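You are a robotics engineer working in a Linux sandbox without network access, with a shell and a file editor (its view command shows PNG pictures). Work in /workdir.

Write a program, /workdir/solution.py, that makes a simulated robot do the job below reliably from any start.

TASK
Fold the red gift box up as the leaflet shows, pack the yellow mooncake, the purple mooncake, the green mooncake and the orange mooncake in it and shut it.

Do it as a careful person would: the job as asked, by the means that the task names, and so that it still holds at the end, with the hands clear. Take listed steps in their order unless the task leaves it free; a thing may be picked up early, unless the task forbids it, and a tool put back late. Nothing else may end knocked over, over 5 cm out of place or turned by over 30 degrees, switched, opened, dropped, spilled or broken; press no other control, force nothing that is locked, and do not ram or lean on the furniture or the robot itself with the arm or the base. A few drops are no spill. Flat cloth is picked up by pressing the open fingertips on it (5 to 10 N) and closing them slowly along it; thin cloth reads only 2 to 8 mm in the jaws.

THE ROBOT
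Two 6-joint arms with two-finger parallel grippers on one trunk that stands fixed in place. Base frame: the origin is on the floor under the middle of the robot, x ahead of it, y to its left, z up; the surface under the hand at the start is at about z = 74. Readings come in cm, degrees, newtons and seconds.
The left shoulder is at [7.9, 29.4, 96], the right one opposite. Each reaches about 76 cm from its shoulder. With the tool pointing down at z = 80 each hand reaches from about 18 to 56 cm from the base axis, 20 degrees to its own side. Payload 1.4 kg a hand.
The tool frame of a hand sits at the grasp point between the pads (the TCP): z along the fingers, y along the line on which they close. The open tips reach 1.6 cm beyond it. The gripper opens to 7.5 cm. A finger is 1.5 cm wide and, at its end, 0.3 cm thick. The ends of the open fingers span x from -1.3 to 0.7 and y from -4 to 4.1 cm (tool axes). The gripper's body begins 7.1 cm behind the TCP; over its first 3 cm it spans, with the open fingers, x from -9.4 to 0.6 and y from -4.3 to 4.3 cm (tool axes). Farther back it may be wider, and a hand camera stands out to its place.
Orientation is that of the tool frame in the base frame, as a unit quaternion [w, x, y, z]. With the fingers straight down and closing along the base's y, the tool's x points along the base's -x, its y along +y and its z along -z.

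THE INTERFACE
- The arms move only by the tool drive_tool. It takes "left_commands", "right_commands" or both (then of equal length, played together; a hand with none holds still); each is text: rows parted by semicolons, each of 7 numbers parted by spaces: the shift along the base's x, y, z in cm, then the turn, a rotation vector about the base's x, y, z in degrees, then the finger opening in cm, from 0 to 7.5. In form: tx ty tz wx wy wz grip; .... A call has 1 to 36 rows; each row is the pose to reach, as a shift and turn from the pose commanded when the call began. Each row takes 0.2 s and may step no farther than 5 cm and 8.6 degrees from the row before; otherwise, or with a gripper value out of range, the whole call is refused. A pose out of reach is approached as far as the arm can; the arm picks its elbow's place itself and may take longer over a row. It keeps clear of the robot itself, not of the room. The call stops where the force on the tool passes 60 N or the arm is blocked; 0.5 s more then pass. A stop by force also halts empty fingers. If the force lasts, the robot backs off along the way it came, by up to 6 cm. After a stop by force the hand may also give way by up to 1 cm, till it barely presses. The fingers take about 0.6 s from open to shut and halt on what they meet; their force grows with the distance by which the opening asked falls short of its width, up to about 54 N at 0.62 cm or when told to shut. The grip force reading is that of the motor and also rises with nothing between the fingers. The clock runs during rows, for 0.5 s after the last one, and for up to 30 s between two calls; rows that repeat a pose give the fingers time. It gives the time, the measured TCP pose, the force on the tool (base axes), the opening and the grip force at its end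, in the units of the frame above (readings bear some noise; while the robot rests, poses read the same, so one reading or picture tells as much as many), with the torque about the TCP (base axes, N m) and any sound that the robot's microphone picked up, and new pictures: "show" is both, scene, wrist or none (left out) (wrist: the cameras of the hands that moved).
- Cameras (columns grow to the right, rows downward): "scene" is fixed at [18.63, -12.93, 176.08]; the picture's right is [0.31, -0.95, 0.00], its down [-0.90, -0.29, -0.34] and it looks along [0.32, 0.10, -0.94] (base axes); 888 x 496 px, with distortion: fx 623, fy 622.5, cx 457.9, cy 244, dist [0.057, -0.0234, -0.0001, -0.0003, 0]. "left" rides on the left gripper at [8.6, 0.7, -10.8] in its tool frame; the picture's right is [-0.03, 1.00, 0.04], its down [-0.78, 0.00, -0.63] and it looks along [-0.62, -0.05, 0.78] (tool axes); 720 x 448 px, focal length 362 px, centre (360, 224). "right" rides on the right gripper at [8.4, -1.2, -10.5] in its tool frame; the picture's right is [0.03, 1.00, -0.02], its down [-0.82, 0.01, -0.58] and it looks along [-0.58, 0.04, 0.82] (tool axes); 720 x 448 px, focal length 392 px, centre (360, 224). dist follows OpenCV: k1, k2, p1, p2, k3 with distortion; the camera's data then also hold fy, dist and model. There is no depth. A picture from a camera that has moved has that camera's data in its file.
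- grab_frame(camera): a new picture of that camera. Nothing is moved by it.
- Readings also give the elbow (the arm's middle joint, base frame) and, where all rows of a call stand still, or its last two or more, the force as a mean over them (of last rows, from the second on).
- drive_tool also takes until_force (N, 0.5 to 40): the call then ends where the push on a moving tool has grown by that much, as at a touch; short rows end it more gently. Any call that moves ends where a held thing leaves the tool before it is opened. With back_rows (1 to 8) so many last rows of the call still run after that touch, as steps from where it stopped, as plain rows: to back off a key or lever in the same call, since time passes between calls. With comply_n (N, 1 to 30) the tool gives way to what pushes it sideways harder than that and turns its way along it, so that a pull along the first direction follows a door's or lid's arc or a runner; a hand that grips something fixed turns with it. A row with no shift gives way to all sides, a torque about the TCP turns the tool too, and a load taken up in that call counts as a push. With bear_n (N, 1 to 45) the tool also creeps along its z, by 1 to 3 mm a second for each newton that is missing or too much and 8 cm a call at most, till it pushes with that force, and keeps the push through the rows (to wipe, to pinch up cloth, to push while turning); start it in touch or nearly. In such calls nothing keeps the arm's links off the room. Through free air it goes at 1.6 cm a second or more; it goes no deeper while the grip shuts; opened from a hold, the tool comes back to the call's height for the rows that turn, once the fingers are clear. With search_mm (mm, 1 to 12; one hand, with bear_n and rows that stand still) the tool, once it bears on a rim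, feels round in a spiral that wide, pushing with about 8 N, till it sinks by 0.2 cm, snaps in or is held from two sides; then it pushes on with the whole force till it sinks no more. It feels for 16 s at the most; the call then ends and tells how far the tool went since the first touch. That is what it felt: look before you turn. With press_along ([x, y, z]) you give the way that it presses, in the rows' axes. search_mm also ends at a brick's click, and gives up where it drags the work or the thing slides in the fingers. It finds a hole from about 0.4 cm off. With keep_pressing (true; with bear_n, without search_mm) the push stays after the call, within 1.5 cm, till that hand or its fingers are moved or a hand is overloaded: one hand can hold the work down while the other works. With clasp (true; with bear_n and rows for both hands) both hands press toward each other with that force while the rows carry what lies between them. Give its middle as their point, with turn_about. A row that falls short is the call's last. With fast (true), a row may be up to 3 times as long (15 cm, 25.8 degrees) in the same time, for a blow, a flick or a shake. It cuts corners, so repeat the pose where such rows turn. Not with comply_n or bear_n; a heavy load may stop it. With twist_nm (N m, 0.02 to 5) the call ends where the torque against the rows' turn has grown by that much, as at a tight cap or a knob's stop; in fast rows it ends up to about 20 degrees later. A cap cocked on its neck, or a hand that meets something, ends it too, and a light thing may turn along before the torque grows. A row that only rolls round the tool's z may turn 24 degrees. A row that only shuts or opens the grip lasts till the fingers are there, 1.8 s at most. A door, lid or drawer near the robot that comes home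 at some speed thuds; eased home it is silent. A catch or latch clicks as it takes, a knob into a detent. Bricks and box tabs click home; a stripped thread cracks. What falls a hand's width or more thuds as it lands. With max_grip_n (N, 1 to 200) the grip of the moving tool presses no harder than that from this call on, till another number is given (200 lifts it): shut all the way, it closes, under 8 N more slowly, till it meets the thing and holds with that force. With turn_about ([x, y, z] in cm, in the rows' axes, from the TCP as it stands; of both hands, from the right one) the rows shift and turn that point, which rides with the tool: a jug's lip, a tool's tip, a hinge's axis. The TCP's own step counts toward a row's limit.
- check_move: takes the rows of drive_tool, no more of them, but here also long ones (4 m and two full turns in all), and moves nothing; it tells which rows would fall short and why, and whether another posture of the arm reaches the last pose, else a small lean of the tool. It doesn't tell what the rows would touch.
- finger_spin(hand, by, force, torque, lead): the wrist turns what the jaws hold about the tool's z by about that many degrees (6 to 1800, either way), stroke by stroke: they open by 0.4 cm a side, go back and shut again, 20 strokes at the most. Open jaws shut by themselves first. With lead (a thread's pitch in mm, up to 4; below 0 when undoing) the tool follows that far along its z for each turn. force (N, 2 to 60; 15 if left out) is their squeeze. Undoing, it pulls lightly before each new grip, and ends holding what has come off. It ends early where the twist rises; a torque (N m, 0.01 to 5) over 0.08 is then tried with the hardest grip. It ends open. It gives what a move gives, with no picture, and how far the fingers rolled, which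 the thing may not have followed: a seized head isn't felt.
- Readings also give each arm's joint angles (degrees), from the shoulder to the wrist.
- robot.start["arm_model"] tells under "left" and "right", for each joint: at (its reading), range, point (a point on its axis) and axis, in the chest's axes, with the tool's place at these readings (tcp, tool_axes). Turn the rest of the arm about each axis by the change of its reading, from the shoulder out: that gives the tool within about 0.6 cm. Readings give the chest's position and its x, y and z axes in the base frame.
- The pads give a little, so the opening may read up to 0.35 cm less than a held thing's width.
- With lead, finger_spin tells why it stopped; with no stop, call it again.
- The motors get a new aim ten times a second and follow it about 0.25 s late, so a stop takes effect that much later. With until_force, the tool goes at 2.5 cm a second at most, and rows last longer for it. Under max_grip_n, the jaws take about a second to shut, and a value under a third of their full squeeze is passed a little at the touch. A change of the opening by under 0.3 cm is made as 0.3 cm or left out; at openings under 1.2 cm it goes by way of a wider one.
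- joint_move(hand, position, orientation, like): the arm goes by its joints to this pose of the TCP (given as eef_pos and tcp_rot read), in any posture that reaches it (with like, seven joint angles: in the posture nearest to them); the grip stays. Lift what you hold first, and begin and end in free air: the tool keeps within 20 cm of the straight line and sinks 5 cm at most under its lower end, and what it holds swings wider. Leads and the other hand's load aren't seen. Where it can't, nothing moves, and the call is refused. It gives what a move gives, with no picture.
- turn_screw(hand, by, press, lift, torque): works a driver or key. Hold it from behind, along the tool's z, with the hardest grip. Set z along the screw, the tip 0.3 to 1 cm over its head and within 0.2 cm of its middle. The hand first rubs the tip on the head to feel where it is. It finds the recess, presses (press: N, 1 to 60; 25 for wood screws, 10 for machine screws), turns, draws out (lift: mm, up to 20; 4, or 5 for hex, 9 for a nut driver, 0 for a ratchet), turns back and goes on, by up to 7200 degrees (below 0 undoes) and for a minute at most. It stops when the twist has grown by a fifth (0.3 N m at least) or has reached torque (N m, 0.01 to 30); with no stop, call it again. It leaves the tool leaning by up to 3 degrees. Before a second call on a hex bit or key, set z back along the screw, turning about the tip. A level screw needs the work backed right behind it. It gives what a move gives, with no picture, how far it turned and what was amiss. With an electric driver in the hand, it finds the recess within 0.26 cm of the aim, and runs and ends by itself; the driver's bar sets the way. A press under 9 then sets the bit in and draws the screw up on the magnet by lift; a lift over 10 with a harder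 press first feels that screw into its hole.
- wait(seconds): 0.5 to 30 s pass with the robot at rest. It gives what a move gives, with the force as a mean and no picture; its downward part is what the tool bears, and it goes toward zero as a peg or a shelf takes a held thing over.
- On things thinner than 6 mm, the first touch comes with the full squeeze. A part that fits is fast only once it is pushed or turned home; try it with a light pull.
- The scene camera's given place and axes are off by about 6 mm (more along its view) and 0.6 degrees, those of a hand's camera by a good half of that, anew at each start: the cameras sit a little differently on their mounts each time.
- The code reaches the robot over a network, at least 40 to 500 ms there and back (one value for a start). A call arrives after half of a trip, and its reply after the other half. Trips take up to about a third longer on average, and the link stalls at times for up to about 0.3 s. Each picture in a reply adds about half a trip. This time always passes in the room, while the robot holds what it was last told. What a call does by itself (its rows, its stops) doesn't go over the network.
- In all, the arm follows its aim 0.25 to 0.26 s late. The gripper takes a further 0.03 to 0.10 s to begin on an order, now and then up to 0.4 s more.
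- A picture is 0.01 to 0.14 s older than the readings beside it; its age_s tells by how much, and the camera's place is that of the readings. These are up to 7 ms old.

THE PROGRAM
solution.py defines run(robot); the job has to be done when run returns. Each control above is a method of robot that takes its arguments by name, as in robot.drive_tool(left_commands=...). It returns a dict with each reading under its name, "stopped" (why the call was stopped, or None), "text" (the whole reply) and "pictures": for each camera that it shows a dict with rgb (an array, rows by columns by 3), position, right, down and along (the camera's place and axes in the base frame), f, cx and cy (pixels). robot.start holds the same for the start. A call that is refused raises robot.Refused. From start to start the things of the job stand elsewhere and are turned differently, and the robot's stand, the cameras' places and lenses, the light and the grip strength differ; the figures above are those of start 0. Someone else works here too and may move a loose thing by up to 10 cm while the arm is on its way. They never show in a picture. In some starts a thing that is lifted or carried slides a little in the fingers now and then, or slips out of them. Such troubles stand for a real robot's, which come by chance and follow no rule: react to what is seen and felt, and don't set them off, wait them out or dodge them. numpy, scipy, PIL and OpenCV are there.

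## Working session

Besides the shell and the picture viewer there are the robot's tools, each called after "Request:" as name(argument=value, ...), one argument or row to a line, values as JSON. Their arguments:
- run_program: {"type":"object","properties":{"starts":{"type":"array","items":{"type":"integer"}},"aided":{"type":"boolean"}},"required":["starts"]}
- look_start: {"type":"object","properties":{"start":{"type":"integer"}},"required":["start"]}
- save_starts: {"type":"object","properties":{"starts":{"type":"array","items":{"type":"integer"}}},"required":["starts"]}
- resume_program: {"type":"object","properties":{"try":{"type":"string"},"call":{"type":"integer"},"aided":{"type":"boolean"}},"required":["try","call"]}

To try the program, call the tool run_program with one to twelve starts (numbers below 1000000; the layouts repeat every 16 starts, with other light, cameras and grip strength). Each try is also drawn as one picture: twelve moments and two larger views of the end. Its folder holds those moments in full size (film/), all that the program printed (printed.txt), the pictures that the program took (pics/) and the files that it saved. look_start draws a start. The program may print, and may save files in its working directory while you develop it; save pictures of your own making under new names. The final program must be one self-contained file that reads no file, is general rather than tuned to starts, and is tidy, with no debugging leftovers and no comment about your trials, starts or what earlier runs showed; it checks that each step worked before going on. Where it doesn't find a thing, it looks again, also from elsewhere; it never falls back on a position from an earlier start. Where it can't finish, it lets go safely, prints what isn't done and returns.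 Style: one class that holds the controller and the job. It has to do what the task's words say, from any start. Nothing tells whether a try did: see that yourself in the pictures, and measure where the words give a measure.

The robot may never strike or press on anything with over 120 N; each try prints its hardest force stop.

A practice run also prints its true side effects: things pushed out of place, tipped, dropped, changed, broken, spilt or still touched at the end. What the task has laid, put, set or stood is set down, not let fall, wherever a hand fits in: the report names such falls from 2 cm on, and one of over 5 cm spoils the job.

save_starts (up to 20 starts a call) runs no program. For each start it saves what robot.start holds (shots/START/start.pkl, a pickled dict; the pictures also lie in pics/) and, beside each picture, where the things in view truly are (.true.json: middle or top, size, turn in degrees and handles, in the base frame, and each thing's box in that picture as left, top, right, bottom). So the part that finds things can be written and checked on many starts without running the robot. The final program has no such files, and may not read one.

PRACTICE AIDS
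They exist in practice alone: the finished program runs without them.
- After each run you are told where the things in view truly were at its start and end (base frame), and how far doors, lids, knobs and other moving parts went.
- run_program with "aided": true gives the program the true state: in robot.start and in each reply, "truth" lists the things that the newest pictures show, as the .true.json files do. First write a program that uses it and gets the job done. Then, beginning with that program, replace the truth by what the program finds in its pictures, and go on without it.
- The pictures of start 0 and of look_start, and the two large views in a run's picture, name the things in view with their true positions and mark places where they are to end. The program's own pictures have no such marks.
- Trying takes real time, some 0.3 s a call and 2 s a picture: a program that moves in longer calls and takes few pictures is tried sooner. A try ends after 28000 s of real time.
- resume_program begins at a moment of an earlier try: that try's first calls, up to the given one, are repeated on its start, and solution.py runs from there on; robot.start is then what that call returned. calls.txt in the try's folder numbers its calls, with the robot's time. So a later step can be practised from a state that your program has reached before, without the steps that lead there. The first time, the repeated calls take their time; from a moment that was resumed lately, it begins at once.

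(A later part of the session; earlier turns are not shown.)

Request:
run_program(
  starts=[0,1,2,3,5,7,9,11,12,13,14,15],
  aided=true,
)

```text
start 0: the program ran to its end; ended at 1351 s after 790 calls; force stops 0; side effects: none; picture: runs/098_start0/film.png
truly, at the start (base frame, cm): red gift box middle [41.1, 4.8, 74.2], turned -88.0 degrees; yellow mooncake middle [48.2, 31.4, 75.2], turned -49.0 degrees; red gift box inside top [41.5, 4.8, 74.3], turned -88.0 degrees; purple mooncake middle [59.1, -26.0, 75.2], turned -62.0 degrees; green mooncake middle [50.6, 41.9, 75.2], turned 158.0 degrees; orange mooncake middle [30.7, -20.9, 75.2], turned 83.0 degrees; red gift box right front ear middle [32.0, -7.8, 74.2], turned to -0.0 degrees (shut 90.0, open 0.0); red gift box front wall middle [31.6, 4.5, 74.2], turned to 0.0 degrees (shut 90.0, open 0.0); red gift box left front ear middle [31.3, 16.9, 74.2], turned to -0.0 degrees (shut 90.0, open 0.0); red gift box left wall top middle [40.6, 21.3, 74.2], turned to 0.0 degrees (shut 90.0, open 0.0); red gift box left outer wall middle [40.7, 17.8, 74.2], turned to 0.0 degrees (shut 90.0, open 0.0); red gift box left inner wall middle [40.5, 24.7, 74.2], turned to 0.0 degrees (shut 90.0, open 0.0); red gift box right outer wall middle [41.5, -8.2, 74.2], turned to 0.0 degrees (shut 90.0, open 0.0); red gift box right wall top middle [41.6, -11.7, 74.2], turned to 0.0 degrees (shut 90.0, open 0.0); red gift box right inner wall middle [41.7, -15.1, 74.2], turned to 0.0 degrees (shut 90.0, open 0.0); red gift box left back ear middle [50.1, 17.4, 74.2], turned to 0.0 degrees (shut 90.0, open 0.0)
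truly, at the end (base frame, cm): red gift box middle [45.4, 2.4, 74.2], turned -92.0 degrees; red gift box right wall top middle [45.0, -7.1, 80.5], turned to 91.9 degrees (shut 90.0, open 0.0); red gift box right outer wall middle [45.0, -7.4, 77.4], turned to 89.6 degrees (shut 90.0, open 0.0); red gift box right lid wing middle [45.1, -6.0, 77.9], turned to 97.7 degrees (shut 90.0, open 0.0); red gift box right inner wall middle [45.0, -6.7, 77.4], turned to 87.4 degrees (shut 90.0, open 0.0); red gift box lid middle [45.5, 2.4, 80.3], turned to 91.3 degrees (shut 90.0, open 0.0); red gift box front wall middle [39.0, 2.7, 77.3], turned to 89.4 degrees (shut 90.0, open 0.0); red gift box tuck flap middle [39.3, 2.7, 77.2], turned to 88.3 degrees (shut 90.0, open 0.0); red gift box left wall top middle [45.8, 11.9, 80.5], turned to 87.9 degrees (shut 90.0, open 0.0); red gift box back wall middle [51.7, 2.1, 77.4], turned to 90.8 degrees (shut 90.0, open 0.0); red gift box left outer wall middle [45.8, 12.3, 77.4], turned to 89.6 degrees (shut 90.0, open 0.0); red gift box left lid wing middle [45.8, 10.8, 77.9], turned to 97.8 degrees (shut 90.0, open 0.0); red gift box left inner wall middle [45.8, 11.5, 77.4], turned to 91.5 degrees (shut 90.0, open 0.0); leaflet middle [81.8, 3.7, 87.3], turned -90.0 degrees
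truly, parts that move: red gift box right front ear turns from 90 (shut) to 0 (open) degrees: -0 at the start, -4.6 to 147.1 on the way, 89.6 at the end; red gift box front wall turns from 90 (shut) to 0 (open) degrees: 0 at the start, 0 to 137 on the way, 89.4 at the end; red gift box left front ear turns from 90 (shut) to 0 (open) degrees: -0 at the start, -4.6 to 144.6 on the way, 89.6 at the end; red gift box left wall top turns from 90 (shut) to 0 (open) degrees: 0 at the start, -0.1 to 92.2 on the way, 87.9 at the end; red gift box left outer wall turns from 90 (shut) to 0 (open) degrees: 0 at the start, -0.1 to 91.7 on the way, 89.6 at the end; red gift box left inner wall turns from 90 (shut) to 0 (open) degrees: 0 at the start, -0.1 to 128.3 on the way, 91.5 at the end; red gift box right outer wall turns from 90 (shut) to 0 (open) degrees: 0 at the start, -0.1 to 90.5 on the way, 89.6 at the end; red gift box right wall top turns from 90 (shut) to 0 (open) degrees: 0 at the start, 0 to 95 on the way, 91.9 at the end

start 1: the program ran to its end; ended at 783 s after 431 calls; force stops 0; side effects: none; picture: runs/098_start1/film.png
truly, at the start (base frame, cm): red gift box middle [30.5, -1.2, 73.3], turned -144.0 degrees; yellow mooncake middle [48.1, -42.2, 74.3], turned -24.0 degrees; red gift box inside top [30.7, -1.5, 73.5], turned -144.0 degrees; purple mooncake middle [36.5, 33.5, 74.3], turned 79.0 degrees; green mooncake middle [40.3, -34.8, 74.3], turned 64.0 degrees; orange mooncake middle [59.5, 36.4, 74.3], turned -41.0 degrees; red gift box back wall middle [36.2, -8.9, 73.3], turned to -0.0 degrees (shut 90.0, open 0.0); red gift box right back ear middle [26.1, -16.1, 73.3], turned to 0.0 degrees (shut 90.0, open 0.0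); red gift box left front ear middle [34.9, 13.7, 73.3], turned to -0.0 degrees (shut 90.0, open 0.0); red gift box front wall middle [24.9, 6.5, 73.3], turned to 0.0 degrees (shut 90.0, open 0.0); red gift box right outer wall middle [20.0, -8.9, 73.3], turned to 0.0 degrees (shut 90.0, open 0.0); red gift box right lid wing middle [32.9, -23.1, 73.3], turned to 0.0 degrees (shut 90.0, open 0.0); red gift box lid middle [41.7, -16.5, 73.3], turned to -0.0 degrees (shut 90.0, open 0.0); red gift box left outer wall middle [41.0, 6.5, 73.3], turned to 0.0 degrees (shut 90.0, open 0.0); red gift box right wall top middle [17.2, -10.9, 73.3], turned to 0.0 degrees (shut 90.0, open 0.0); red gift box left wall top middle [43.8, 8.6, 73.3], turned to 0.0 degrees (shut 90.0, open 0.0)
truly, at the end (base frame, cm): red gift box middle [45.0, 1.5, 73.3], turned -102.0 degrees; yellow mooncake middle [48.1, -42.2, 74.3], turned -24.0 degrees; red gift box inside top [45.4, 1.4, 73.5], turned -102.0 degrees; purple mooncake middle [46.7, 40.3, 74.3], turned 104.0 degrees; green mooncake middle [42.6, -52.8, 74.3], turned -32.0 degrees; orange mooncake middle [59.5, 36.4, 74.3], turned -41.0 degrees; red gift box left front ear middle [40.8, 15.1, 76.3], turned to -1.1 degrees (shut 90.0, open 0.0); red gift box front wall middle [38.2, 3.0, 76.4], turned to 80.1 degrees (shut 90.0, open 0.0); red gift box left outer wall middle [47.7, 14.2, 73.4], turned to 0.7 degrees (shut 90.0, open 0.0); red gift box left wall top middle [48.5, 17.6, 73.4], turned to 0.3 degrees (shut 90.0, open 0.0); red gift box left inner wall middle [49.2, 20.7, 74.6], turned to 22.2 degrees (shut 90.0, open 0.0); red gift box right front ear middle [35.5, -9.1, 76.3], turned to -1.1 degrees (shut 90.0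, open 0.0); red gift box left back ear middle [56.3, 11.7, 75.1], turned to 1.0 degrees (shut 90.0, open 0.0); red gift box back wall middle [53.8, -0.4, 75.1], turned to 34.2 degrees (shut 90.0, open 0.0); red gift box left lid wing middle [62.1, 9.0, 82.2], turned to 20.6 degrees (shut 90.0, open 0.0); red gift box right inner wall middle [40.8, -17.6, 74.7], turned to 24.1 degrees (shut 90.0, open 0.0)
truly, parts that move: red gift box back wall turns from 90 (shut) to 0 (open) degrees: -0 at the start, -0.1 to 116.9 on the way, 34.2 at the end; red gift box right back ear turns from 90 (shut) to 0 (open) degrees: 0 at the start, 0 to 0.8 on the way, 0.7 at the end; red gift box left front ear turns from 90 (shut) to 0 (open) degrees: -0 at the start, -3.3 to 0.7 on the way, -1.1 at the end; red gift box front wall turns from 90 (shut) to 0 (open) degrees: 0 at the start, 0 to 136.2 on the way, 80.1 at the end; red gift box right outer wall turns from 90 (shut) to 0 (open) degrees: 0 at the start, -0.3 to 1.5 on the way, 0 at the end; red gift box right lid wing turns from 90 (shut) to 0 (open) degrees: 0 at the start, 0 to 1.3 on the way, 1.1 at the end; red gift box lid turns from 90 (shut) to 0 (open) degrees: -0 at the start, -4.6 to 35.1 on the way, 15.1 at the end; red gift box left outer wall turns from 90 (shut) to 0 (open) degrees: 0 at the start, -0.9 to 0.8 on the way, 0.7 at the end

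start 2: the program ran to its end; ended at 546 s after 259 calls; force stops 0; side effects: moon box is still touched; picture: runs/098_start2/film.png
truly, at the start (base frame, cm): red gift box middle [31.3, 3.1, 75.1], turned -77.0 degrees; yellow mooncake middle [47.7, -17.3, 76.1], turned -56.0 degrees; red gift box inside top [31.7, 3.2, 75.2], turned -77.0 degrees; purple mooncake middle [26.5, 32.5, 76.1], turned -9.0 degrees; green mooncake middle [37.4, -28.9, 76.1], turned -58.0 degrees; orange mooncake middle [45.0, 39.2, 76.1], turned -109.0 degrees; red gift box right outer wall middle [34.2, -9.5, 75.1], turned to 0.0 degrees (shut 90.0, open 0.0); red gift box right wall top middle [35.0, -12.9, 75.1], turned to 0.0 degrees (shut 90.0, open 0.0); red gift box right front ear middle [24.8, -11.0, 75.1], turned to -0.0 degrees (shut 90.0, open 0.0); red gift box right inner wall middle [35.7, -16.3, 75.1], turned to 0.0 degrees (shut 90.0, open 0.0); red gift box right back ear middle [43.2, -6.8, 75.1], turned to 0.0 degrees (shut 90.0, open 0.0); red gift box left outer wall middle [28.4, 15.8, 75.1], turned to 0.0 degrees (shut 90.0, open 0.0); red gift box left wall top middle [27.6, 19.2, 75.1], turned to 0.0 degrees (shut 90.0, open 0.0); red gift box front wall middle [22.0, 1.0, 75.1], turned to 0.0 degrees (shut 90.0, open 0.0); red gift box left back ear middle [37.7, 17.3, 75.1], turned to 0.0 degrees (shut 90.0, open 0.0); red gift box left inner wall middle [26.8, 22.5, 75.1], turned to 0.0 degrees (shut 90.0, open 0.0)
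truly, at the end (base frame, cm): red gift box middle [41.7, -6.9, 75.1], turned -82.0 degrees; yellow mooncake middle [57.8, -38.1, 76.1], turned -99.0 degrees; red gift box inside top [42.0, -6.8, 75.2], turned -82.0 degrees; purple mooncake middle [37.9, 52.0, 76.1], turned -54.0 degrees; green mooncake middle [46.4, -41.4, 76.1], turned -107.0 degrees; orange mooncake middle [46.3, 44.0, 76.1], turned -159.0 degrees; red gift box front wall middle [32.2, -8.1, 75.1], turned to 0.1 degrees (shut 90.0, open 0.0); red gift box left outer wall middle [39.9, 6.0, 75.1], turned to 0.2 degrees (shut 90.0, open 0.0); red gift box left front ear middle [30.7, 4.1, 75.1], turned to 1.1 degrees (shut 90.0, open 0.0); red gift box back wall middle [50.2, -5.7, 77.3], turned to 46.3 degrees (shut 90.0, open 0.0); red gift box left wall top middle [39.4, 9.5, 75.1], turned to 0.4 degrees (shut 90.0, open 0.0); red gift box left back ear middle [48.4, 6.5, 77.3], turned to 0.4 degrees (shut 90.0, open 0.0); red gift box left inner wall middle [39.0, 12.9, 75.1], turned to 0.3 degrees (shut 90.0, open 0.0); red gift box right outer wall middle [43.4, -19.7, 75.1], turned to 0.1 degrees (shut 90.0, open 0.0); red gift box right front ear middle [34.0, -20.4, 75.1], turned to 0.1 degrees (shut 90.0, open 0.0); red gift box lid middle [55.6, -5.0, 84.9], turned to 11.5 degrees (shut 90.0, open 0.0)
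truly, parts that move: red gift box right outer wall turns from 90 (shut) to 0 (open) degrees: 0 at the start, 0 to 0.1 on the way, 0.1 at the end; red gift box right wall top turns from 90 (shut) to 0 (open) degrees: 0 at the start, -0.1 to 0 on the way, -0.1 at the end; red gift box right front ear turns from 90 (shut) to 0 (open) degrees: -0 at the start, -0 to 0.1 on the way, 0.1 at the end; red gift box right inner wall turns from 90 (shut) to 0 (open) degrees: 0 at the start, -0.1 to 0 on the way, -0.1 at the end; red gift box right back ear turns from 90 (shut) to 0 (open) degrees: 0 at the start, 0 to 1.5 on the way, 1.4 at the end; red gift box left outer wall turns from 90 (shut) to 0 (open) degrees: 0 at the start, 0 to 0.5 on the way, 0.2 at the end; red gift box left wall top turns from 90 (shut) to 0 (open) degrees: 0 at the start, 0 to 0.4 on the way, 0.4 at the end; red gift box front wall turns from 90 (shut) to 0 (open) degrees: 0 at the start, 0 to 0.1 on the way, 0.1 at the end

start 3: the program ran to its end; ended at 733 s after 375 calls; force stops 0; side effects: none; picture: runs/098_start3/film.png
truly, at the start (base frame, cm): red gift box middle [41.1, -5.2, 75.0], turned -87.0 degrees; yellow mooncake middle [69.1, 21.0, 76.2], turned -87.0 degrees; red gift box inside top [41.5, -5.2, 75.2], turned -87.0 degrees; purple mooncake middle [35.0, -37.3, 76.2], turned 88.0 degrees; green mooncake middle [35.6, 38.4, 76.2], turned 167.0 degrees; orange mooncake middle [59.6, -29.0, 76.2], turned 36.0 degrees; red gift box right front ear middle [32.4, -18.1, 75.0], turned to -0.0 degrees (shut 90.0, open 0.0); red gift box right outer wall middle [41.9, -18.2, 75.0], turned to 0.0 degrees (shut 90.0, open 0.0); red gift box right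 wall top middle [42.1, -21.6, 75.0], turned to 0.0 degrees (shut 90.0, open 0.0); red gift box right inner wall middle [42.3, -25.1, 75.0], turned to 0.0 degrees (shut 90.0, open 0.0); red gift box front wall middle [31.6, -5.7, 75.0], turned to 0.0 degrees (shut 90.0, open 0.0); red gift box left front ear middle [30.9, 6.6, 75.0], turned to -0.0 degrees (shut 90.0, open 0.0); red gift box right back ear middle [51.2, -17.0, 75.0], turned to 0.0 degrees (shut 90.0, open 0.0); red gift box left outer wall middle [40.3, 7.8, 75.0], turned to 0.0 degrees (shut 90.0, open 0.0); red gift box left wall top middle [40.1, 11.3, 75.0], turned to 0.0 degrees (shut 90.0, open 0.0); red gift box back wall middle [50.6, -4.6, 75.0], turned to -0.0 degrees (shut 90.0, open 0.0)
truly, at the end (base frame, cm): red gift box middle [45.4, 0.6, 75.0], turned -89.0 degrees; yellow mooncake middle [46.0, 34.4, 76.2], turned -84.0 degrees; red gift box inside top [45.8, 0.6, 75.2], turned -89.0 degrees; purple mooncake middle [45.8, -40.9, 76.2], turned 73.0 degrees; green mooncake middle [35.6, 38.4, 76.2], turned 167.0 degrees; orange mooncake middle [39.7, -53.1, 76.2], turned -34.0 degrees; red gift box right front ear middle [38.5, -11.9, 78.0], turned to -0.6 degrees (shut 90.0, open 0.0); red gift box front wall middle [38.4, 0.5, 78.1], turned to 79.3 degrees (shut 90.0, open 0.0); red gift box right outer wall middle [45.5, -12.4, 75.1], turned to 0.6 degrees (shut 90.0, open 0.0); red gift box right wall top middle [45.6, -15.9, 75.1], turned to -0.8 degrees (shut 90.0, open 0.0); red gift box right inner wall middle [45.6, -19.2, 76.1], turned to 18.8 degrees (shut 90.0, open 0.0); red gift box left front ear middle [38.3, 12.9, 78.0], turned to -0.6 degrees (shut 90.0, open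 0.0); red gift box right back ear middle [53.9, -11.7, 77.3], turned to 0.8 degrees (shut 90.0, open 0.0); red gift box back wall middle [53.9, 0.7, 77.4], turned to 49.3 degrees (shut 90.0, open 0.0); red gift box right lid wing middle [59.9, -10.3, 84.9], turned to 12.5 degrees (shut 90.0, open 0.0); red gift box left inner wall middle [45.2, 20.2, 76.3], turned to 23.5 degrees (shut 90.0, open 0.0)
truly, parts that move: red gift box right front ear turns from 90 (shut) to 0 (open) degrees: -0 at the start, -6.1 to -0 on the way, -0.6 at the end; red gift box right outer wall turns from 90 (shut) to 0 (open) degrees: 0 at the start, -0.2 to 1 on the way, 0.6 at the end; red gift box right wall top turns from 90 (shut) to 0 (open) degrees: 0 at the start, -0.8 to 7.4 on the way, -0.8 at the end; red gift box right inner wall turns from 90 (shut) to 0 (open) degrees: 0 at the start, -0.1 to 45.5 on the way, 18.8 at the end; red gift box front wall turns from 90 (shut) to 0 (open) degrees: 0 at the start, 0 to 137.8 on the way, 79.3 at the end; red gift box left front ear turns from 90 (shut) to 0 (open) degrees: -0 at the start, -6.1 to 0.2 on the way, -0.6 at the end; red gift box right back ear turns from 90 (shut) to 0 (open) degrees: 0 at the start, 0 to 0.9 on the way, 0.8 at the end; red gift box left outer wall turns from 90 (shut) to 0 (open) degrees: 0 at the start, -0.1 to 0.5 on the way, 0 at the end

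start 5: the program ran to its end; ended at 680 s after 376 calls; force stops 0; side effects: none; picture: runs/098_start5/film.png
truly, at the start (base frame, cm): red gift box middle [32.4, -5.8, 75.0], turned -108.0 degrees; yellow mooncake middle [38.5, 33.1, 76.0], turned -167.0 degrees; red gift box inside top [32.7, -5.9, 75.1], turned -108.0 degrees; purple mooncake middle [34.0, -49.9, 76.0], turned 70.0 degrees; green mooncake middle [47.4, -32.9, 76.0], turned -75.0 degrees; orange mooncake middle [50.1, 15.8, 76.0], turned 141.0 degrees; red gift box left front ear middle [27.2, 8.9, 75.0], turned to -0.0 degrees (shut 90.0, open 0.0); red gift box left wall top middle [37.5, 9.9, 75.0], turned to 0.0 degrees (shut 90.0, open 0.0); red gift box left outer wall middle [36.4, 6.5, 75.0], turned to 0.0 degrees (shut 90.0, open 0.0); red gift box left inner wall middle [38.5, 13.1, 75.0], turned to 0.0 degrees (shut 90.0, open 0.0); red gift box right wall top middle [27.2, -21.5, 75.0], turned to 0.0 degrees (shut 90.0, open 0.0); red gift box right inner wall middle [26.2, -24.7, 75.0], turned to 0.0 degrees (shut 90.0, open 0.0); red gift box right outer wall middle [28.3, -18.2, 75.0], turned to 0.0 degrees (shut 90.0, open 0.0); red gift box right back ear middle [37.5, -20.5, 75.0], turned to 0.0 degrees (shut 90.0, open 0.0); red gift box left back ear middle [45.1, 3.0, 75.0], turned to 0.0 degrees (shut 90.0, open 0.0); red gift box front wall middle [23.3, -2.9, 75.0], turned to 0.0 degrees (shut 90.0, open 0.0)
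truly, at the end (base frame, cm): red gift box middle [43.9, -0.6, 75.0], turned -90.0 degrees; yellow mooncake middle [38.5, 33.1, 76.0], turned -167.0 degrees; red gift box inside top [44.3, -0.6, 75.1], turned -90.0 degrees; purple mooncake middle [34.0, -49.9, 76.0], turned 70.0 degrees; green mooncake middle [45.5, -48.0, 76.0], turned -116.0 degrees; orange mooncake middle [50.0, 33.9, 76.0], turned 95.0 degrees; red gift box left lid wing middle [56.7, 10.4, 85.9], turned to 11.4 degrees (shut 90.0, open 0.0); red gift box lid middle [57.0, -0.6, 85.6], turned to 0.2 degrees (shut 90.0, open 0.0); red gift box tuck flap middle [61.8, -0.6, 93.2], turned to 0.1 degrees (shut 90.0, open 0.0); red gift box left back ear middle [51.9, 11.8, 77.6], turned to 1.3 degrees (shut 90.0, open 0.0); red gift box back wall middle [52.0, -0.6, 77.6], turned to 57.7 degrees (shut 90.0, open 0.0); red gift box left outer wall middle [43.9, 12.4, 75.0], turned to 0.1 degrees (shut 90.0, open 0.0); red gift box right front ear middle [34.5, -12.9, 75.0], turned to 0.9 degrees (shut 90.0, open 0.0); red gift box left wall top middle [43.9, 15.9, 75.0], turned to -0.1 degrees (shut 90.0, open 0.0); red gift box left inner wall middle [43.9, 19.4, 75.0], turned to -0.1 degrees (shut 90.0, open 0.0); red gift box left front ear middle [34.5, 11.8, 75.0], turned to 0.0 degrees (shut 90.0, open 0.0)
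truly, parts that move: red gift box left front ear turns from 90 (shut) to 0 (open) degrees: -0 at the start, -0 to -0 on the way, 0 at the end; red gift box left wall top turns from 90 (shut) to 0 (open) degrees: 0 at the start, -0.1 to 0 on the way, -0.1 at the end; red gift box left outer wall turns from 90 (shut) to 0 (open) degrees: 0 at the start, 0 to 0.2 on the way, 0.1 at the end; red gift box left inner wall turns from 90 (shut) to 0 (open) degrees: 0 at the start, -0.1 to 0 on the way, -0.1 at the end; red gift box right wall top turns from 90 (shut) to 0 (open) degrees: 0 at the start, 0 to 0.1 on the way, 0.1 at the end; red gift box right inner wall turns from 90 (shut) to 0 (open) degrees: 0 at the start, 0 to 0 on the way, 0 at the end; red gift box right outer wall turns from 90 (shut) to 0 (open) degrees: 0 at the start, 0 to 0.7 on the way, 0.5 at the end; red gift box right back ear turns from 90 (shut) to 0 (open) degrees: 0 at the start, 0 to 0.1 on the way, 0.1 at the end
Trying again to fold the front wall, as I could not fold the front wall.
Trying again to fold the front wall, as I could not fold the front wall.
Trying again to fold the front wall, as I could not fold the front wall.

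start 7: the program ran to its end; ended at 190 s after 135 calls; force stops 0; side effects: moon five nut is still touched; picture: runs/098_start7/film.png
truly, at the start (base frame, cm): red gift box middle [41.7, 15.5, 75.0], turned -70.0 degrees; yellow mooncake middle [61.6, 51.1, 76.0], turned 44.0 degrees; red gift box inside top [42.0, 15.7, 75.2], turned -70.0 degrees; purple mooncake middle [50.2, -21.0, 76.0], turned -5.0 degrees; green mooncake middle [70.4, 4.7, 76.0], turned -14.0 degrees; orange mooncake middle [49.6, 43.8, 76.0], turned 20.0 degrees; red gift box left inner wall middle [34.7, 34.2, 75.0], turned to 0.0 degrees (shut 90.0, open 0.0); red gift box left wall top middle [35.9, 31.0, 75.0], turned to 0.0 degrees (shut 90.0, open 0.0); red gift box left front ear middle [28.5, 23.8, 75.0], turned to -0.0 degrees (shut 90.0, open 0.0); red gift box left outer wall middle [37.1, 27.7, 75.0], turned to 0.0 degrees (shut 90.0, open 0.0); red gift box left back ear middle [46.2, 30.4, 75.0], turned to 0.0 degrees (shut 90.0, open 0.0); red gift box right front ear middle [37.1, 0.7, 75.0], turned to -0.0 degrees (shut 90.0, open 0.0)
truly, at the end (base frame, cm): red gift box middle [41.7, 15.5, 75.0], turned -70.0 degrees; yellow mooncake middle [36.9, 58.2, 76.0], turned 43.0 degrees; red gift box inside top [42.0, 15.7, 75.2], turned -70.0 degrees; purple mooncake middle [50.2, -21.0, 76.0], turned -5.0 degrees; green mooncake middle [69.8, 4.6, 79.1], turned -14.0 degrees; orange mooncake middle [50.0, 57.9, 76.0], turned 33.0 degrees; red gift box right lid wing middle [63.4, 11.8, 75.0], turned to 0.0 degrees (shut 90.0, open 0.0); red gift box right back ear middle [54.8, 7.2, 75.0], turned to 0.0 degrees (shut 90.0, open 0.0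); red gift box lid middle [59.4, 22.2, 75.0], turned to -0.0 degrees (shut 90.0, open 0.0); red gift box tuck flap middle [67.9, 25.3, 75.0], turned to -0.0 degrees (shut 90.0, open 0.0); red gift box right inner wall middle [48.6, -3.1, 75.0], turned to 0.0 degrees (shut 90.0, open 0.0); red gift box right wall top middle [47.4, 0.1, 75.0], turned to 0.0 degrees (shut 90.0, open 0.0); red gift box right outer wall middle [46.2, 3.4, 75.0], turned to 0.0 degrees (shut 90.0, open 0.0); red gift box back wall middle [50.6, 18.9, 75.0], turned to -0.0 degrees (shut 90.0, open 0.0); leaflet middle [86.1, 28.9, 88.1], turned -75.0 degrees; red gift box left lid wing middle [55.7, 32.6, 75.0], turned to 0.0 degrees (shut 90.0, open 0.0)
truly, parts that move: red gift box left inner wall turns from 90 (shut) to 0 (open) degrees: 0 at the start, 0 to 0 on the way, 0 at the end; red gift box left wall top turns from 90 (shut) to 0 (open) degrees: 0 at the start, 0 to 0 on the way, 0 at the end; red gift box left front ear turns from 90 (shut) to 0 (open) degrees: -0 at the start, -0 to -0 on the way, -0 at the end; red gift box left outer wall turns from 90 (shut) to 0 (open) degrees: 0 at the start, 0 to 0 on the way, 0 at the end; red gift box left back ear turns from 90 (shut) to 0 (open) degrees: 0 at the start, 0 to 0 on the way, 0 at the end; red gift box right front ear turns from 90 (shut) to 0 (open) degrees: -0 at the start, -0 to -0 on the way, -0 at the end; red gift box right inner wall turns from 90 (shut) to 0 (open) degrees: 0 at the start, 0 to 0 on the way, 0 at the end; red gift box right wall top turns from 90 (shut) to 0 (open) degrees: 0 at the start, 0 to 0 on the way, 0 at the end

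start 9: the program ran to its end; ended at 73 s after 57 calls; force stops 0; side effects: none; picture: runs/098_start9/film.png
truly, at the start (base frame, cm): red gift box middle [34.4, 10.7, 73.5], turned -80.0 degrees; yellow mooncake middle [30.8, 46.2, 74.5], turned -71.0 degrees; red gift box inside top [34.8, 10.7, 73.6], turned -80.0 degrees; purple mooncake middle [57.3, -25.2, 74.5], turned -88.0 degrees; green mooncake middle [23.2, 39.9, 74.5], turned 102.0 degrees; orange mooncake middle [49.3, -12.5, 74.5], turned -6.0 degrees; red gift box left outer wall middle [32.0, 23.5, 73.5], turned to 0.0 degrees (shut 90.0, open 0.0); red gift box left wall top middle [31.4, 26.9, 73.5], turned to 0.0 degrees (shut 90.0, open 0.0); red gift box left inner wall middle [30.8, 30.3, 73.5], turned to 0.0 degrees (shut 90.0, open 0.0); red gift box left front ear middle [22.9, 21.1, 73.5], turned to -0.0 degrees (shut 90.0, open 0.0); red gift box left back ear middle [41.4, 24.5, 73.5], turned to 0.0 degrees (shut 90.0, open 0.0); red gift box front wall middle [25.0, 8.9, 73.5], turned to 0.0 degrees (shut 90.0, open 0.0); red gift box back wall middle [43.8, 12.4, 73.5], turned to -0.0 degrees (shut 90.0, open 0.0); red gift box left lid wing middle [51.2, 25.0, 73.5], turned to 0.0 degrees (shut 90.0, open 0.0); red gift box lid middle [53.0, 14.1, 73.5], turned to -0.0 degrees (shut 90.0, open 0.0); red gift box right outer wall middle [36.7, -2.1, 73.5], turned to 0.0 degrees (shut 90.0, open 0.0)
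truly, at the end (base frame, cm): red gift box middle [34.4, 10.7, 73.5], turned -80.0 degrees; yellow mooncake middle [30.8, 46.2, 74.5], turned -71.0 degrees; purple mooncake middle [57.3, -25.2, 74.5], turned -88.0 degrees; green mooncake middle [23.2, 39.9, 74.5], turned 102.0 degrees; orange mooncake middle [49.3, -12.5, 74.5], turned -6.0 degrees; red gift box front wall middle [25.0, 8.9, 73.5], turned to 0.0 degrees (shut 90.0, open 0.0); red gift box right front ear middle [27.4, -3.2, 73.5], turned to -0.0 degrees (shut 90.0, open 0.0); red gift box right outer wall middle [36.7, -2.1, 73.5], turned to 0.0 degrees (shut 90.0, open 0.0); red gift box right wall top middle [37.4, -5.6, 73.5], turned to 0.0 degrees (shut 90.0, open 0.0); red gift box back wall middle [43.8, 12.4, 73.5], turned to -0.0 degrees (shut 90.0, open 0.0); red gift box left front ear middle [22.9, 21.1, 73.5], turned to -0.0 degrees (shut 90.0, open 0.0); red gift box left outer wall middle [32.0, 23.5, 73.5], turned to 0.0 degrees (shut 90.0, open 0.0); red gift box right back ear middle [45.9, 0.2, 73.5], turned to 0.0 degrees (shut 90.0, open 0.0); red gift box right inner wall middle [38.0, -8.9, 73.5], turned to 0.0 degrees (shut 90.0, open 0.0); red gift box left wall top middle [31.4, 26.9, 73.5], turned to 0.0 degrees (shut 90.0, open 0.0); red gift box left back ear middle [41.4, 24.5, 73.5], turned to 0.0 degrees (shut 90.0, open 0.0)
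truly, parts that move: red gift box left outer wall turns from 90 (shut) to 0 (open) degrees: 0 at the start, 0 to 0 on the way, 0 at the end; red gift box left wall top turns from 90 (shut) to 0 (open) degrees: 0 at the start, 0 to 0 on the way, 0 at the end; red gift box left inner wall turns from 90 (shut) to 0 (open) degrees: 0 at the start, 0 to 0 on the way, 0 at the end; red gift box left front ear turns from 90 (shut) to 0 (open) degrees: -0 at the start, -0 to -0 on the way, -0 at the end; red gift box left back ear turns from 90 (shut) to 0 (open) degrees: 0 at the start, 0 to 0 on the way, 0 at the end; red gift box front wall turns from 90 (shut) to 0 (open) degrees: 0 at the start, 0 to 0 on the way, 0 at the end; red gift box back wall turns from 90 (shut) to 0 (open) degrees: -0 at the start, -0 to -0 on the way, -0 at the end; red gift box left lid wing turns from 90 (shut) to 0 (open) degrees: 0 at the start, 0 to 0 on the way, 0 at the end

start 11: the program ran to its end; ended at 1459 s after 852 calls; force stops 0; side effects: none; picture: runs/098_start11/film.png
truly, at the start (base frame, cm): red gift box middle [45.4, 11.4, 74.9], turned -70.0 degrees; yellow mooncake middle [41.2, 40.3, 75.9], turned -82.0 degrees; red gift box inside top [45.8, 11.5, 75.0], turned -70.0 degrees; purple mooncake middle [48.7, -27.0, 75.9], turned -24.0 degrees; green mooncake middle [58.0, 45.0, 75.9], turned 175.0 degrees; orange mooncake middle [48.0, -18.7, 75.9], turned -123.0 degrees; red gift box left wall top middle [39.8, 26.9, 74.9], turned to 0.0 degrees (shut 90.0, open 0.0); red gift box left outer wall middle [40.9, 23.6, 74.9], turned to 0.0 degrees (shut 90.0, open 0.0); red gift box left inner wall middle [38.6, 30.1, 74.9], turned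 to 0.0 degrees (shut 90.0, open 0.0); red gift box left front ear middle [32.3, 19.8, 74.9], turned to -0.0 degrees (shut 90.0, open 0.0); red gift box left back ear middle [50.0, 26.2, 74.9], turned to 0.0 degrees (shut 90.0, open 0.0); red gift box front wall middle [36.5, 8.1, 74.9], turned to 0.0 degrees (shut 90.0, open 0.0); red gift box back wall middle [54.4, 14.7, 74.9], turned to -0.0 degrees (shut 90.0, open 0.0); red gift box left lid wing middle [59.5, 28.3, 74.9], turned to 0.0 degrees (shut 90.0, open 0.0); red gift box lid middle [63.2, 17.9, 74.9], turned to -0.0 degrees (shut 90.0, open 0.0); red gift box right front ear middle [40.8, -3.5, 74.9], turned to -0.0 degrees (shut 90.0, open 0.0)
truly, at the end (base frame, cm): red gift box right wall top middle [44.1, -9.3, 81.2], turned to 87.8 degrees (shut 90.0, open 0.0); red gift box right outer wall middle [44.1, -9.6, 78.0], turned to 89.6 degrees (shut 90.0, open 0.0); red gift box right lid wing middle [44.2, -8.1, 78.6], turned to 97.9 degrees (shut 90.0, open 0.0); red gift box right inner wall middle [44.1, -8.9, 78.1], turned to 91.5 degrees (shut 90.0, open 0.0); red gift box lid middle [44.6, 0.2, 80.9], turned to 91.3 degrees (shut 90.0, open 0.0); red gift box front wall middle [38.1, 0.5, 78.0], turned to 89.5 degrees (shut 90.0, open 0.0); red gift box tuck flap middle [38.4, 0.5, 77.9], turned to 88.3 degrees (shut 90.0, open 0.0); red gift box left wall top middle [44.9, 9.7, 81.2], turned to 86.8 degrees (shut 90.0, open 0.0); red gift box back wall middle [50.8, 0.0, 78.0], turned to 90.8 degrees (shut 90.0, open 0.0); red gift box left outer wall middle [44.9, 10.1, 78.0], turned to 89.6 degrees (shut 90.0, open 0.0); red gift box left lid wing middle [44.9, 8.6, 78.6], turned to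 97.2 degrees (shut 90.0, open 0.0); red gift box left inner wall middle [44.9, 9.4, 78.1], turned to 92.6 degrees (shut 90.0, open 0.0)
truly, parts that move: red gift box left wall top turns from 90 (shut) to 0 (open) degrees: 0 at the start, 0 to 90.6 on the way, 86.8 at the end; red gift box left outer wall turns from 90 (shut) to 0 (open) degrees: 0 at the start, -0.1 to 91.4 on the way, 89.6 at the end; red gift box left inner wall turns from 90 (shut) to 0 (open) degrees: 0 at the start, 0 to 131.8 on the way, 92.6 at the end; red gift box left front ear turns from 90 (shut) to 0 (open) degrees: -0 at the start, -6.5 to 147.1 on the way, 89.6 at the end; red gift box left back ear turns from 90 (shut) to 0 (open) degrees: 0 at the start, 0 to 145.7 on the way, 89.6 at the end; red gift box front wall turns from 90 (shut) to 0 (open) degrees: 0 at the start, 0 to 138 on the way, 89.5 at the end; red gift box back wall turns from 90 (shut) to 0 (open) degrees: -0 at the start, -0 to 111.3 on the way, 90.8 at the end; red gift box left lid wing turns from 90 (shut) to 0 (open) degrees: 0 at the start, 0 to 163.7 on the way, 97.2 at the end

start 12: the program ran to its end; ended at 799 s after 439 calls; force stops 0; side effects: none; picture: runs/098_start12/film.png
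truly, at the start (base frame, cm): red gift box middle [38.4, -12.4, 73.5], turned -102.0 degrees; yellow mooncake middle [43.1, -43.5, 74.6], turned -4.0 degrees; red gift box inside top [38.8, -12.4, 73.7], turned -102.0 degrees; purple mooncake middle [56.1, -36.7, 74.6], turned 115.0 degrees; green mooncake middle [43.2, 21.2, 74.6], turned 161.0 degrees; orange mooncake middle [50.8, 20.9, 74.6], turned 80.0 degrees; red gift box left front ear middle [31.6, 1.6, 73.5], turned to -0.0 degrees (shut 90.0, open 0.0); red gift box left wall top middle [41.7, 3.8, 73.5], turned to 0.0 degrees (shut 90.0, open 0.0); red gift box left outer wall middle [41.0, 0.4, 73.5], turned to 0.0 degrees (shut 90.0, open 0.0); red gift box left inner wall middle [42.4, 7.2, 73.5], turned to 0.0 degrees (shut 90.0, open 0.0); red gift box front wall middle [29.0, -10.5, 73.5], turned to 0.0 degrees (shut 90.0, open 0.0); red gift box right inner wall middle [34.4, -31.9, 73.5], turned to 0.0 degrees (shut 90.0, open 0.0); red gift box left back ear middle [50.1, -2.1, 73.5], turned to 0.0 degrees (shut 90.0, open 0.0); red gift box right wall top middle [35.1, -28.5, 73.5], turned to 0.0 degrees (shut 90.0, open 0.0); red gift box right front ear middle [26.7, -22.6, 73.5], turned to -0.0 degrees (shut 90.0, open 0.0); red gift box back wall middle [47.8, -14.3, 73.5], turned to -0.0 degrees (shut 90.0, open 0.0)
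truly, at the end (base frame, cm): red gift box middle [47.7, -4.2, 73.5], turned -97.0 degrees; yellow mooncake middle [42.6, -50.8, 74.6], turned -31.0 degrees; red gift box inside top [48.1, -4.3, 73.7], turned -97.0 degrees; green mooncake middle [61.2, 34.2, 74.6], turned 95.0 degrees; orange mooncake middle [48.7, 34.7, 74.6], turned 97.0 degrees; red gift box right lid wing middle [58.0, -16.7, 84.9], turned to 12.0 degrees (shut 90.0, open 0.0); red gift box lid middle [59.8, -5.8, 84.6], turned to 9.1 degrees (shut 90.0, open 0.0); red gift box tuck flap middle [63.3, -6.3, 92.9], turned to 0.1 degrees (shut 90.0, open 0.0); red gift box right back ear middle [54.0, -17.5, 76.1], turned to 1.1 degrees (shut 90.0, open 0.0); red gift box back wall middle [55.7, -5.3, 76.2], turned to 57.9 degrees (shut 90.0, open 0.0); red gift box right outer wall middle [46.0, -17.1, 73.5], turned to 0.1 degrees (shut 90.0, open 0.0); red gift box right wall top middle [45.6, -20.6, 73.5], turned to -0.0 degrees (shut 90.0, open 0.0); red gift box right inner wall middle [45.1, -24.0, 73.5], turned to -0.0 degrees (shut 90.0, open 0.0); red gift box left lid wing middle [61.2, 5.1, 84.7], turned to 0.2 degrees (shut 90.0, open 0.0); red gift box right front ear middle [36.7, -15.3, 73.5], turned to 0.1 degrees (shut 90.0, open 0.0); red gift box front wall middle [38.2, -3.0, 73.5], turned to 0.1 degrees (shut 90.0, open 0.0)
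truly, parts that move: red gift box left front ear turns from 90 (shut) to 0 (open) degrees: -0 at the start, -0 to 0.4 on the way, 0.4 at the end; red gift box left wall top turns from 90 (shut) to 0 (open) degrees: 0 at the start, 0 to 0.6 on the way, 0.4 at the end; red gift box left outer wall turns from 90 (shut) to 0 (open) degrees: 0 at the start, 0 to 0.4 on the way, 0.1 at the end; red gift box left inner wall turns from 90 (shut) to 0 (open) degrees: 0 at the start, 0 to 0.4 on the way, 0.3 at the end; red gift box front wall turns from 90 (shut) to 0 (open) degrees: 0 at the start, -0.3 to 0.6 on the way, 0.1 at the end; red gift box right inner wall turns from 90 (shut) to 0 (open) degrees: 0 at the start, 0 to 0 on the way, -0 at the end; red gift box left back ear turns from 90 (shut) to 0 (open) degrees: 0 at the start, 0 to 0.3 on the way, 0.3 at the end; red gift box right wall top turns from 90 (shut) to 0 (open) degrees: 0 at the start, -0.1 to 0 on the way, -0 at the end
Trying again to fold the front wall, as I could not fold the front wall.
Trying again to fold the front wall, as I could not fold the front wall.
Trying again to fold the front wall, as I could not fold the front wall.

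start 13: the program ran to its end; ended at 840 s after 502 calls; force stops 0; side effects: moon box front is still touched; moon box left inner is still touched; moon box left roll is still touched; picture: runs/098_start13/film.png
truly, at the start (base frame, cm): red gift box middle [31.5, 10.6, 75.1], turned -76.0 degrees; yellow mooncake middle [36.3, -15.9, 76.2], turned 18.0 degrees; red gift box inside top [31.9, 10.7, 75.2], turned -76.0 degrees; purple mooncake middle [47.4, 48.1, 76.2], turned 107.0 degrees; green mooncake middle [48.5, -11.9, 76.2], turned 15.0 degrees; orange mooncake middle [40.7, 34.5, 76.2], turned 62.0 degrees; red gift box right front ear middle [25.3, -3.6, 75.1], turned to -0.0 degrees (shut 90.0, open 0.0); red gift box left inner wall middle [26.8, 30.0, 75.1], turned to 0.0 degrees (shut 90.0, open 0.0); red gift box left wall top middle [27.6, 26.6, 75.1], turned to 0.0 degrees (shut 90.0, open 0.0); red gift box right outer wall middle [34.6, -2.0, 75.1], turned to 0.0 degrees (shut 90.0, open 0.0); red gift box left outer wall middle [28.4, 23.3, 75.1], turned to 0.0 degrees (shut 90.0, open 0.0); red gift box front wall middle [22.3, 8.4, 75.1], turned to 0.0 degrees (shut 90.0, open 0.0); red gift box left back ear middle [37.7, 24.9, 75.1], turned to 0.0 degrees (shut 90.0, open 0.0); red gift box right wall top middle [35.5, -5.4, 75.1], turned to 0.0 degrees (shut 90.0, open 0.0); red gift box right inner wall middle [36.3, -8.7, 75.1], turned to 0.0 degrees (shut 90.0, open 0.0); red gift box left front ear middle [19.4, 20.4, 75.1], turned to -0.0 degrees (shut 90.0, open 0.0)
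truly, at the end (base frame, cm): red gift box middle [41.9, -1.2, 75.1], turned -89.0 degrees; yellow mooncake middle [47.3, -34.3, 76.2], turned -6.0 degrees; red gift box inside top [42.3, -1.2, 75.2], turned -89.0 degrees; purple mooncake middle [41.2, 53.0, 76.2], turned 123.0 degrees; green mooncake middle [35.6, -37.7, 76.2], turned -16.0 degrees; orange mooncake middle [29.3, 53.9, 76.2], turned 47.0 degrees; red gift box left back ear middle [45.8, 8.3, 78.5], turned to 89.6 degrees (shut 90.0, open 0.0); red gift box left outer wall middle [41.9, 8.6, 78.2], turned to 89.9 degrees (shut 90.0, open 0.0); red gift box left inner wall middle [41.9, 7.5, 78.8], turned to 116.6 degrees (shut 90.0, open 0.0); red gift box front wall middle [35.2, -1.3, 78.2], turned to 83.0 degrees (shut 90.0, open 0.0); red gift box right front ear middle [38.1, -10.9, 78.4], turned to 87.1 degrees (shut 90.0, open 0.0); red gift box left front ear middle [37.9, 8.3, 78.4], turned to 89.6 degrees (shut 90.0, open 0.0); red gift box back wall middle [48.8, -1.1, 78.2], turned to 82.3 degrees (shut 90.0, open 0.0); red gift box right outer wall middle [42.1, -14.2, 75.1], turned to 0.4 degrees (shut 90.0, open 0.0); red gift box left lid wing middle [49.9, 9.9, 87.6], turned to 3.6 degrees (shut 90.0, open 0.0); red gift box right back ear middle [46.0, -10.9, 78.5], turned to 85.9 degrees (shut 90.0, open 0.0)
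truly, parts that move: red gift box right front ear turns from 90 (shut) to 0 (open) degrees: -0 at the start, -2.7 to 149.8 on the way, 87.1 at the end; red gift box left inner wall turns from 90 (shut) to 0 (open) degrees: 0 at the start, 0 to 128.1 on the way, 116.6 at the end; red gift box left wall top turns from 90 (shut) to 0 (open) degrees: 0 at the start, 0 to 58.3 on the way, 51.8 at the end; red gift box right outer wall turns from 90 (shut) to 0 (open) degrees: 0 at the start, -0.1 to 0.9 on the way, 0.4 at the end; red gift box left outer wall turns from 90 (shut) to 0 (open) degrees: 0 at the start, -0.1 to 91.9 on the way, 89.9 at the end; red gift box front wall turns from 90 (shut) to 0 (open) degrees: 0 at the start, 0 to 135.8 on the way, 83 at the end; red gift box left back ear turns from 90 (shut) to 0 (open) degrees: 0 at the start, 0 to 147 on the way, 89.6 at the end; red gift box right wall top turns from 90 (shut) to 0 (open) degrees: 0 at the start, 0 to 6.1 on the way, 0.6 at the end
Trying again to lock the left wall, as the right hand was stopped: row 1 (row 1: the arm would meet the other arm; short by 2.9 cm and 3.0 degrees).

start 14: the program ran to its end; ended at 524 s after 309 calls; force stops 0; side effects: moon box is still touched; picture: runs/098_start14/film.png
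truly, at the start (base frame, cm): red gift box middle [40.5, 7.6, 73.6], turned -72.0 degrees; yellow mooncake middle [30.8, 35.0, 74.8], turned 172.0 degrees; red gift box inside top [40.9, 7.7, 73.8], turned -72.0 degrees; purple mooncake middle [48.5, 38.0, 74.8], turned -158.0 degrees; green mooncake middle [60.0, -24.8, 74.8], turned -163.0 degrees; orange mooncake middle [37.1, -24.3, 74.8], turned 81.0 degrees; red gift box left front ear middle [27.7, 16.4, 73.6], turned to -0.0 degrees (shut 90.0, open 0.0); red gift box left outer wall middle [36.4, 19.9, 73.6], turned to 0.0 degrees (shut 90.0, open 0.0); red gift box left wall top middle [35.3, 23.3, 73.6], turned to 0.0 degrees (shut 90.0, open 0.0); red gift box front wall middle [31.5, 4.6, 73.6], turned to 0.0 degrees (shut 90.0, open 0.0); red gift box left inner wall middle [34.3, 26.5, 73.6], turned to 0.0 degrees (shut 90.0, open 0.0); red gift box right front ear middle [35.5, -7.1, 73.6], turned to -0.0 degrees (shut 90.0, open 0.0); red gift box left back ear middle [45.6, 22.3, 73.6], turned to 0.0 degrees (shut 90.0, open 0.0); red gift box back wall middle [49.6, 10.6, 73.6], turned to -0.0 degrees (shut 90.0, open 0.0); red gift box right outer wall middle [44.6, -4.7, 73.6], turned to 0.0 degrees (shut 90.0, open 0.0); red gift box right wall top middle [45.7, -8.0, 73.6], turned to 0.0 degrees (shut 90.0, open 0.0)
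truly, at the end (base frame, cm): red gift box middle [44.6, 2.3, 73.6], turned -93.0 degrees; yellow mooncake middle [43.2, 47.6, 74.8], turned 116.0 degrees; red gift box inside top [45.0, 2.3, 73.8], turned -93.0 degrees; purple mooncake middle [33.4, 43.2, 74.8], turned -153.0 degrees; green mooncake middle [45.5, -41.0, 74.8], turned 163.0 degrees; orange mooncake middle [55.4, -34.5, 74.8], turned -6.0 degrees; red gift box front wall middle [35.1, 2.8, 73.6], turned to 0.1 degrees (shut 90.0, open 0.0); red gift box right outer wall middle [43.9, -10.7, 73.6], turned to 0.1 degrees (shut 90.0, open 0.0); red gift box right front ear middle [34.5, -9.5, 73.7], turned to 0.6 degrees (shut 90.0, open 0.0); red gift box back wall middle [53.4, 1.8, 75.7], turned to 41.6 degrees (shut 90.0, open 0.0); red gift box right wall top middle [43.7, -14.2, 73.6], turned to 0.1 degrees (shut 90.0, open 0.0); red gift box right back ear middle [52.5, -10.6, 75.7], turned to 0.4 degrees (shut 90.0, open 0.0); red gift box left front ear middle [35.9, 15.2, 73.6], turned to 0.0 degrees (shut 90.0, open 0.0); red gift box right inner wall middle [43.5, -17.6, 73.7], turned to 0.1 degrees (shut 90.0, open 0.0); red gift box left outer wall middle [45.4, 15.3, 73.7], turned to 0.3 degrees (shut 90.0, open 0.0); red gift box left back ear middle [53.9, 14.1, 75.7], turned to 1.3 degrees (shut 90.0, open 0.0)
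truly, parts that move: red gift box left front ear turns from 90 (shut) to 0 (open) degrees: -0 at the start, -0 to 0.1 on the way, 0 at the end; red gift box left outer wall turns from 90 (shut) to 0 (open) degrees: 0 at the start, 0 to 2.5 on the way, 0.3 at the end; red gift box left wall top turns from 90 (shut) to 0 (open) degrees: 0 at the start, -0.1 to 0 on the way, -0.1 at the end; red gift box front wall turns from 90 (shut) to 0 (open) degrees: 0 at the start, 0 to 0.1 on the way, 0.1 at the end; red gift box left inner wall turns from 90 (shut) to 0 (open) degrees: 0 at the start, -0.1 to 0 on the way, -0 at the end; red gift box right front ear turns from 90 (shut) to 0 (open) degrees: -0 at the start, -0 to 0.6 on the way, 0.6 at the end; red gift box left back ear turns from 90 (shut) to 0 (open) degrees: 0 at the start, 0 to 1.5 on the way, 1.3 at the end; red gift box back wall turns from 90 (shut) to 0 (open) degrees: -0 at the start, -0 to 113.1 on the way, 41.6 at the end

start 15: the program ran to its end; ended at 1440 s after 733 calls; force stops 0; side effects: none; picture: runs/098_start15/film.png
truly, at the start (base frame, cm): red gift box middle [32.3, -4.9, 74.7], turned -95.0 degrees; yellow mooncake middle [27.4, 21.7, 75.8], turned -36.0 degrees; red gift box inside top [32.7, -4.9, 74.9], turned -95.0 degrees; purple mooncake middle [33.2, -45.2, 75.8], turned 109.0 degrees; green mooncake middle [44.3, -34.9, 75.8], turned -54.0 degrees; orange mooncake middle [39.5, 28.2, 75.8], turned 42.0 degrees; red gift box left front ear middle [24.1, 8.3, 74.7], turned to -0.0 degrees (shut 90.0, open 0.0); red gift box left outer wall middle [33.5, 8.1, 74.7], turned to 0.0 degrees (shut 90.0, open 0.0); red gift box left wall top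 middle [33.8, 11.6, 74.7], turned to 0.0 degrees (shut 90.0, open 0.0); red gift box left inner wall middle [34.1, 15.0, 74.7], turned to 0.0 degrees (shut 90.0, open 0.0); red gift box front wall middle [22.9, -4.0, 74.7], turned to 0.0 degrees (shut 90.0, open 0.0); red gift box right outer wall middle [31.2, -17.8, 74.7], turned to 0.0 degrees (shut 90.0, open 0.0); red gift box right wall top middle [30.9, -21.3, 74.7], turned to 0.0 degrees (shut 90.0, open 0.0); red gift box right front ear middle [21.9, -16.3, 74.7], turned to -0.0 degrees (shut 90.0, open 0.0); red gift box right inner wall middle [30.6, -24.7, 74.7], turned to 0.0 degrees (shut 90.0, open 0.0); red gift box left back ear middle [42.8, 6.6, 74.7], turned to 0.0 degrees (shut 90.0, open 0.0)
truly, at the end (base frame, cm): red gift box middle [42.9, 0.1, 74.7], turned -100.0 degrees; yellow mooncake middle [37.3, 36.7, 75.8], turned -78.0 degrees; red gift box inside top [43.3, 0.0, 74.9], turned -100.0 degrees; purple mooncake middle [33.2, -45.2, 75.8], turned 109.0 degrees; green mooncake middle [45.7, -43.3, 75.8], turned -108.0 degrees; orange mooncake middle [48.9, 36.1, 75.8], turned 8.0 degrees; red gift box left wall top middle [44.6, 9.4, 81.1], turned to 83.8 degrees (shut 90.0, open 0.0); red gift box left lid wing middle [51.6, 9.8, 87.4], turned to 6.4 degrees (shut 90.0, open 0.0); red gift box left outer wall middle [44.6, 9.8, 77.9], turned to 89.6 degrees (shut 90.0, open 0.0); red gift box left inner wall middle [44.5, 9.1, 78.0], turned to 95.5 degrees (shut 90.0, open 0.0); red gift box left back ear middle [48.2, 8.8, 77.9], turned to 89.5 degrees (shut 90.0, open 0.0); red gift box lid middle [49.9, -1.2, 87.2], turned to -1.0 degrees (shut 90.0, open 0.0); red gift box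 front wall middle [36.5, 1.2, 77.8], turned to 88.0 degrees (shut 90.0, open 0.0); red gift box back wall middle [49.4, -1.1, 77.9], turned to 87.4 degrees (shut 90.0, open 0.0); red gift box tuck flap middle [50.5, -1.3, 96.3], turned to 0.1 degrees (shut 90.0, open 0.0); red gift box right lid wing middle [48.1, -12.0, 87.4], turned to 0.0 degrees (shut 90.0, open 0.0)
truly, parts that move: red gift box left front ear turns from 90 (shut) to 0 (open) degrees: -0 at the start, -7.9 to 143.9 on the way, 89.5 at the end; red gift box left outer wall turns from 90 (shut) to 0 (open) degrees: 0 at the start, 0 to 91.5 on the way, 89.6 at the end; red gift box left wall top turns from 90 (shut) to 0 (open) degrees: 0 at the start, -0.7 to 90 on the way, 83.8 at the end; red gift box left inner wall turns from 90 (shut) to 0 (open) degrees: 0 at the start, 0 to 131.7 on the way, 95.5 at the end; red gift box front wall turns from 90 (shut) to 0 (open) degrees: 0 at the start, 0 to 138.7 on the way, 88 at the end; red gift box right outer wall turns from 90 (shut) to 0 (open) degrees: 0 at the start, -2.5 to 3.7 on the way, 3.7 at the end; red gift box right wall top turns from 90 (shut) to 0 (open) degrees: 0 at the start, -5.1 to 0.4 on the way, -0.2 at the end; red gift box right front ear turns from 90 (shut) to 0 (open) degrees: -0 at the start, -7.9 to 155.8 on the way, 90.8 at the end
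Trying again to lock the right wall, as I could not fold the right outer wall.
Trying again to lock the right wall, as I could not fold the right outer wall.
Trying again to lock the right wall, as I could not fold the right outer wall.
```

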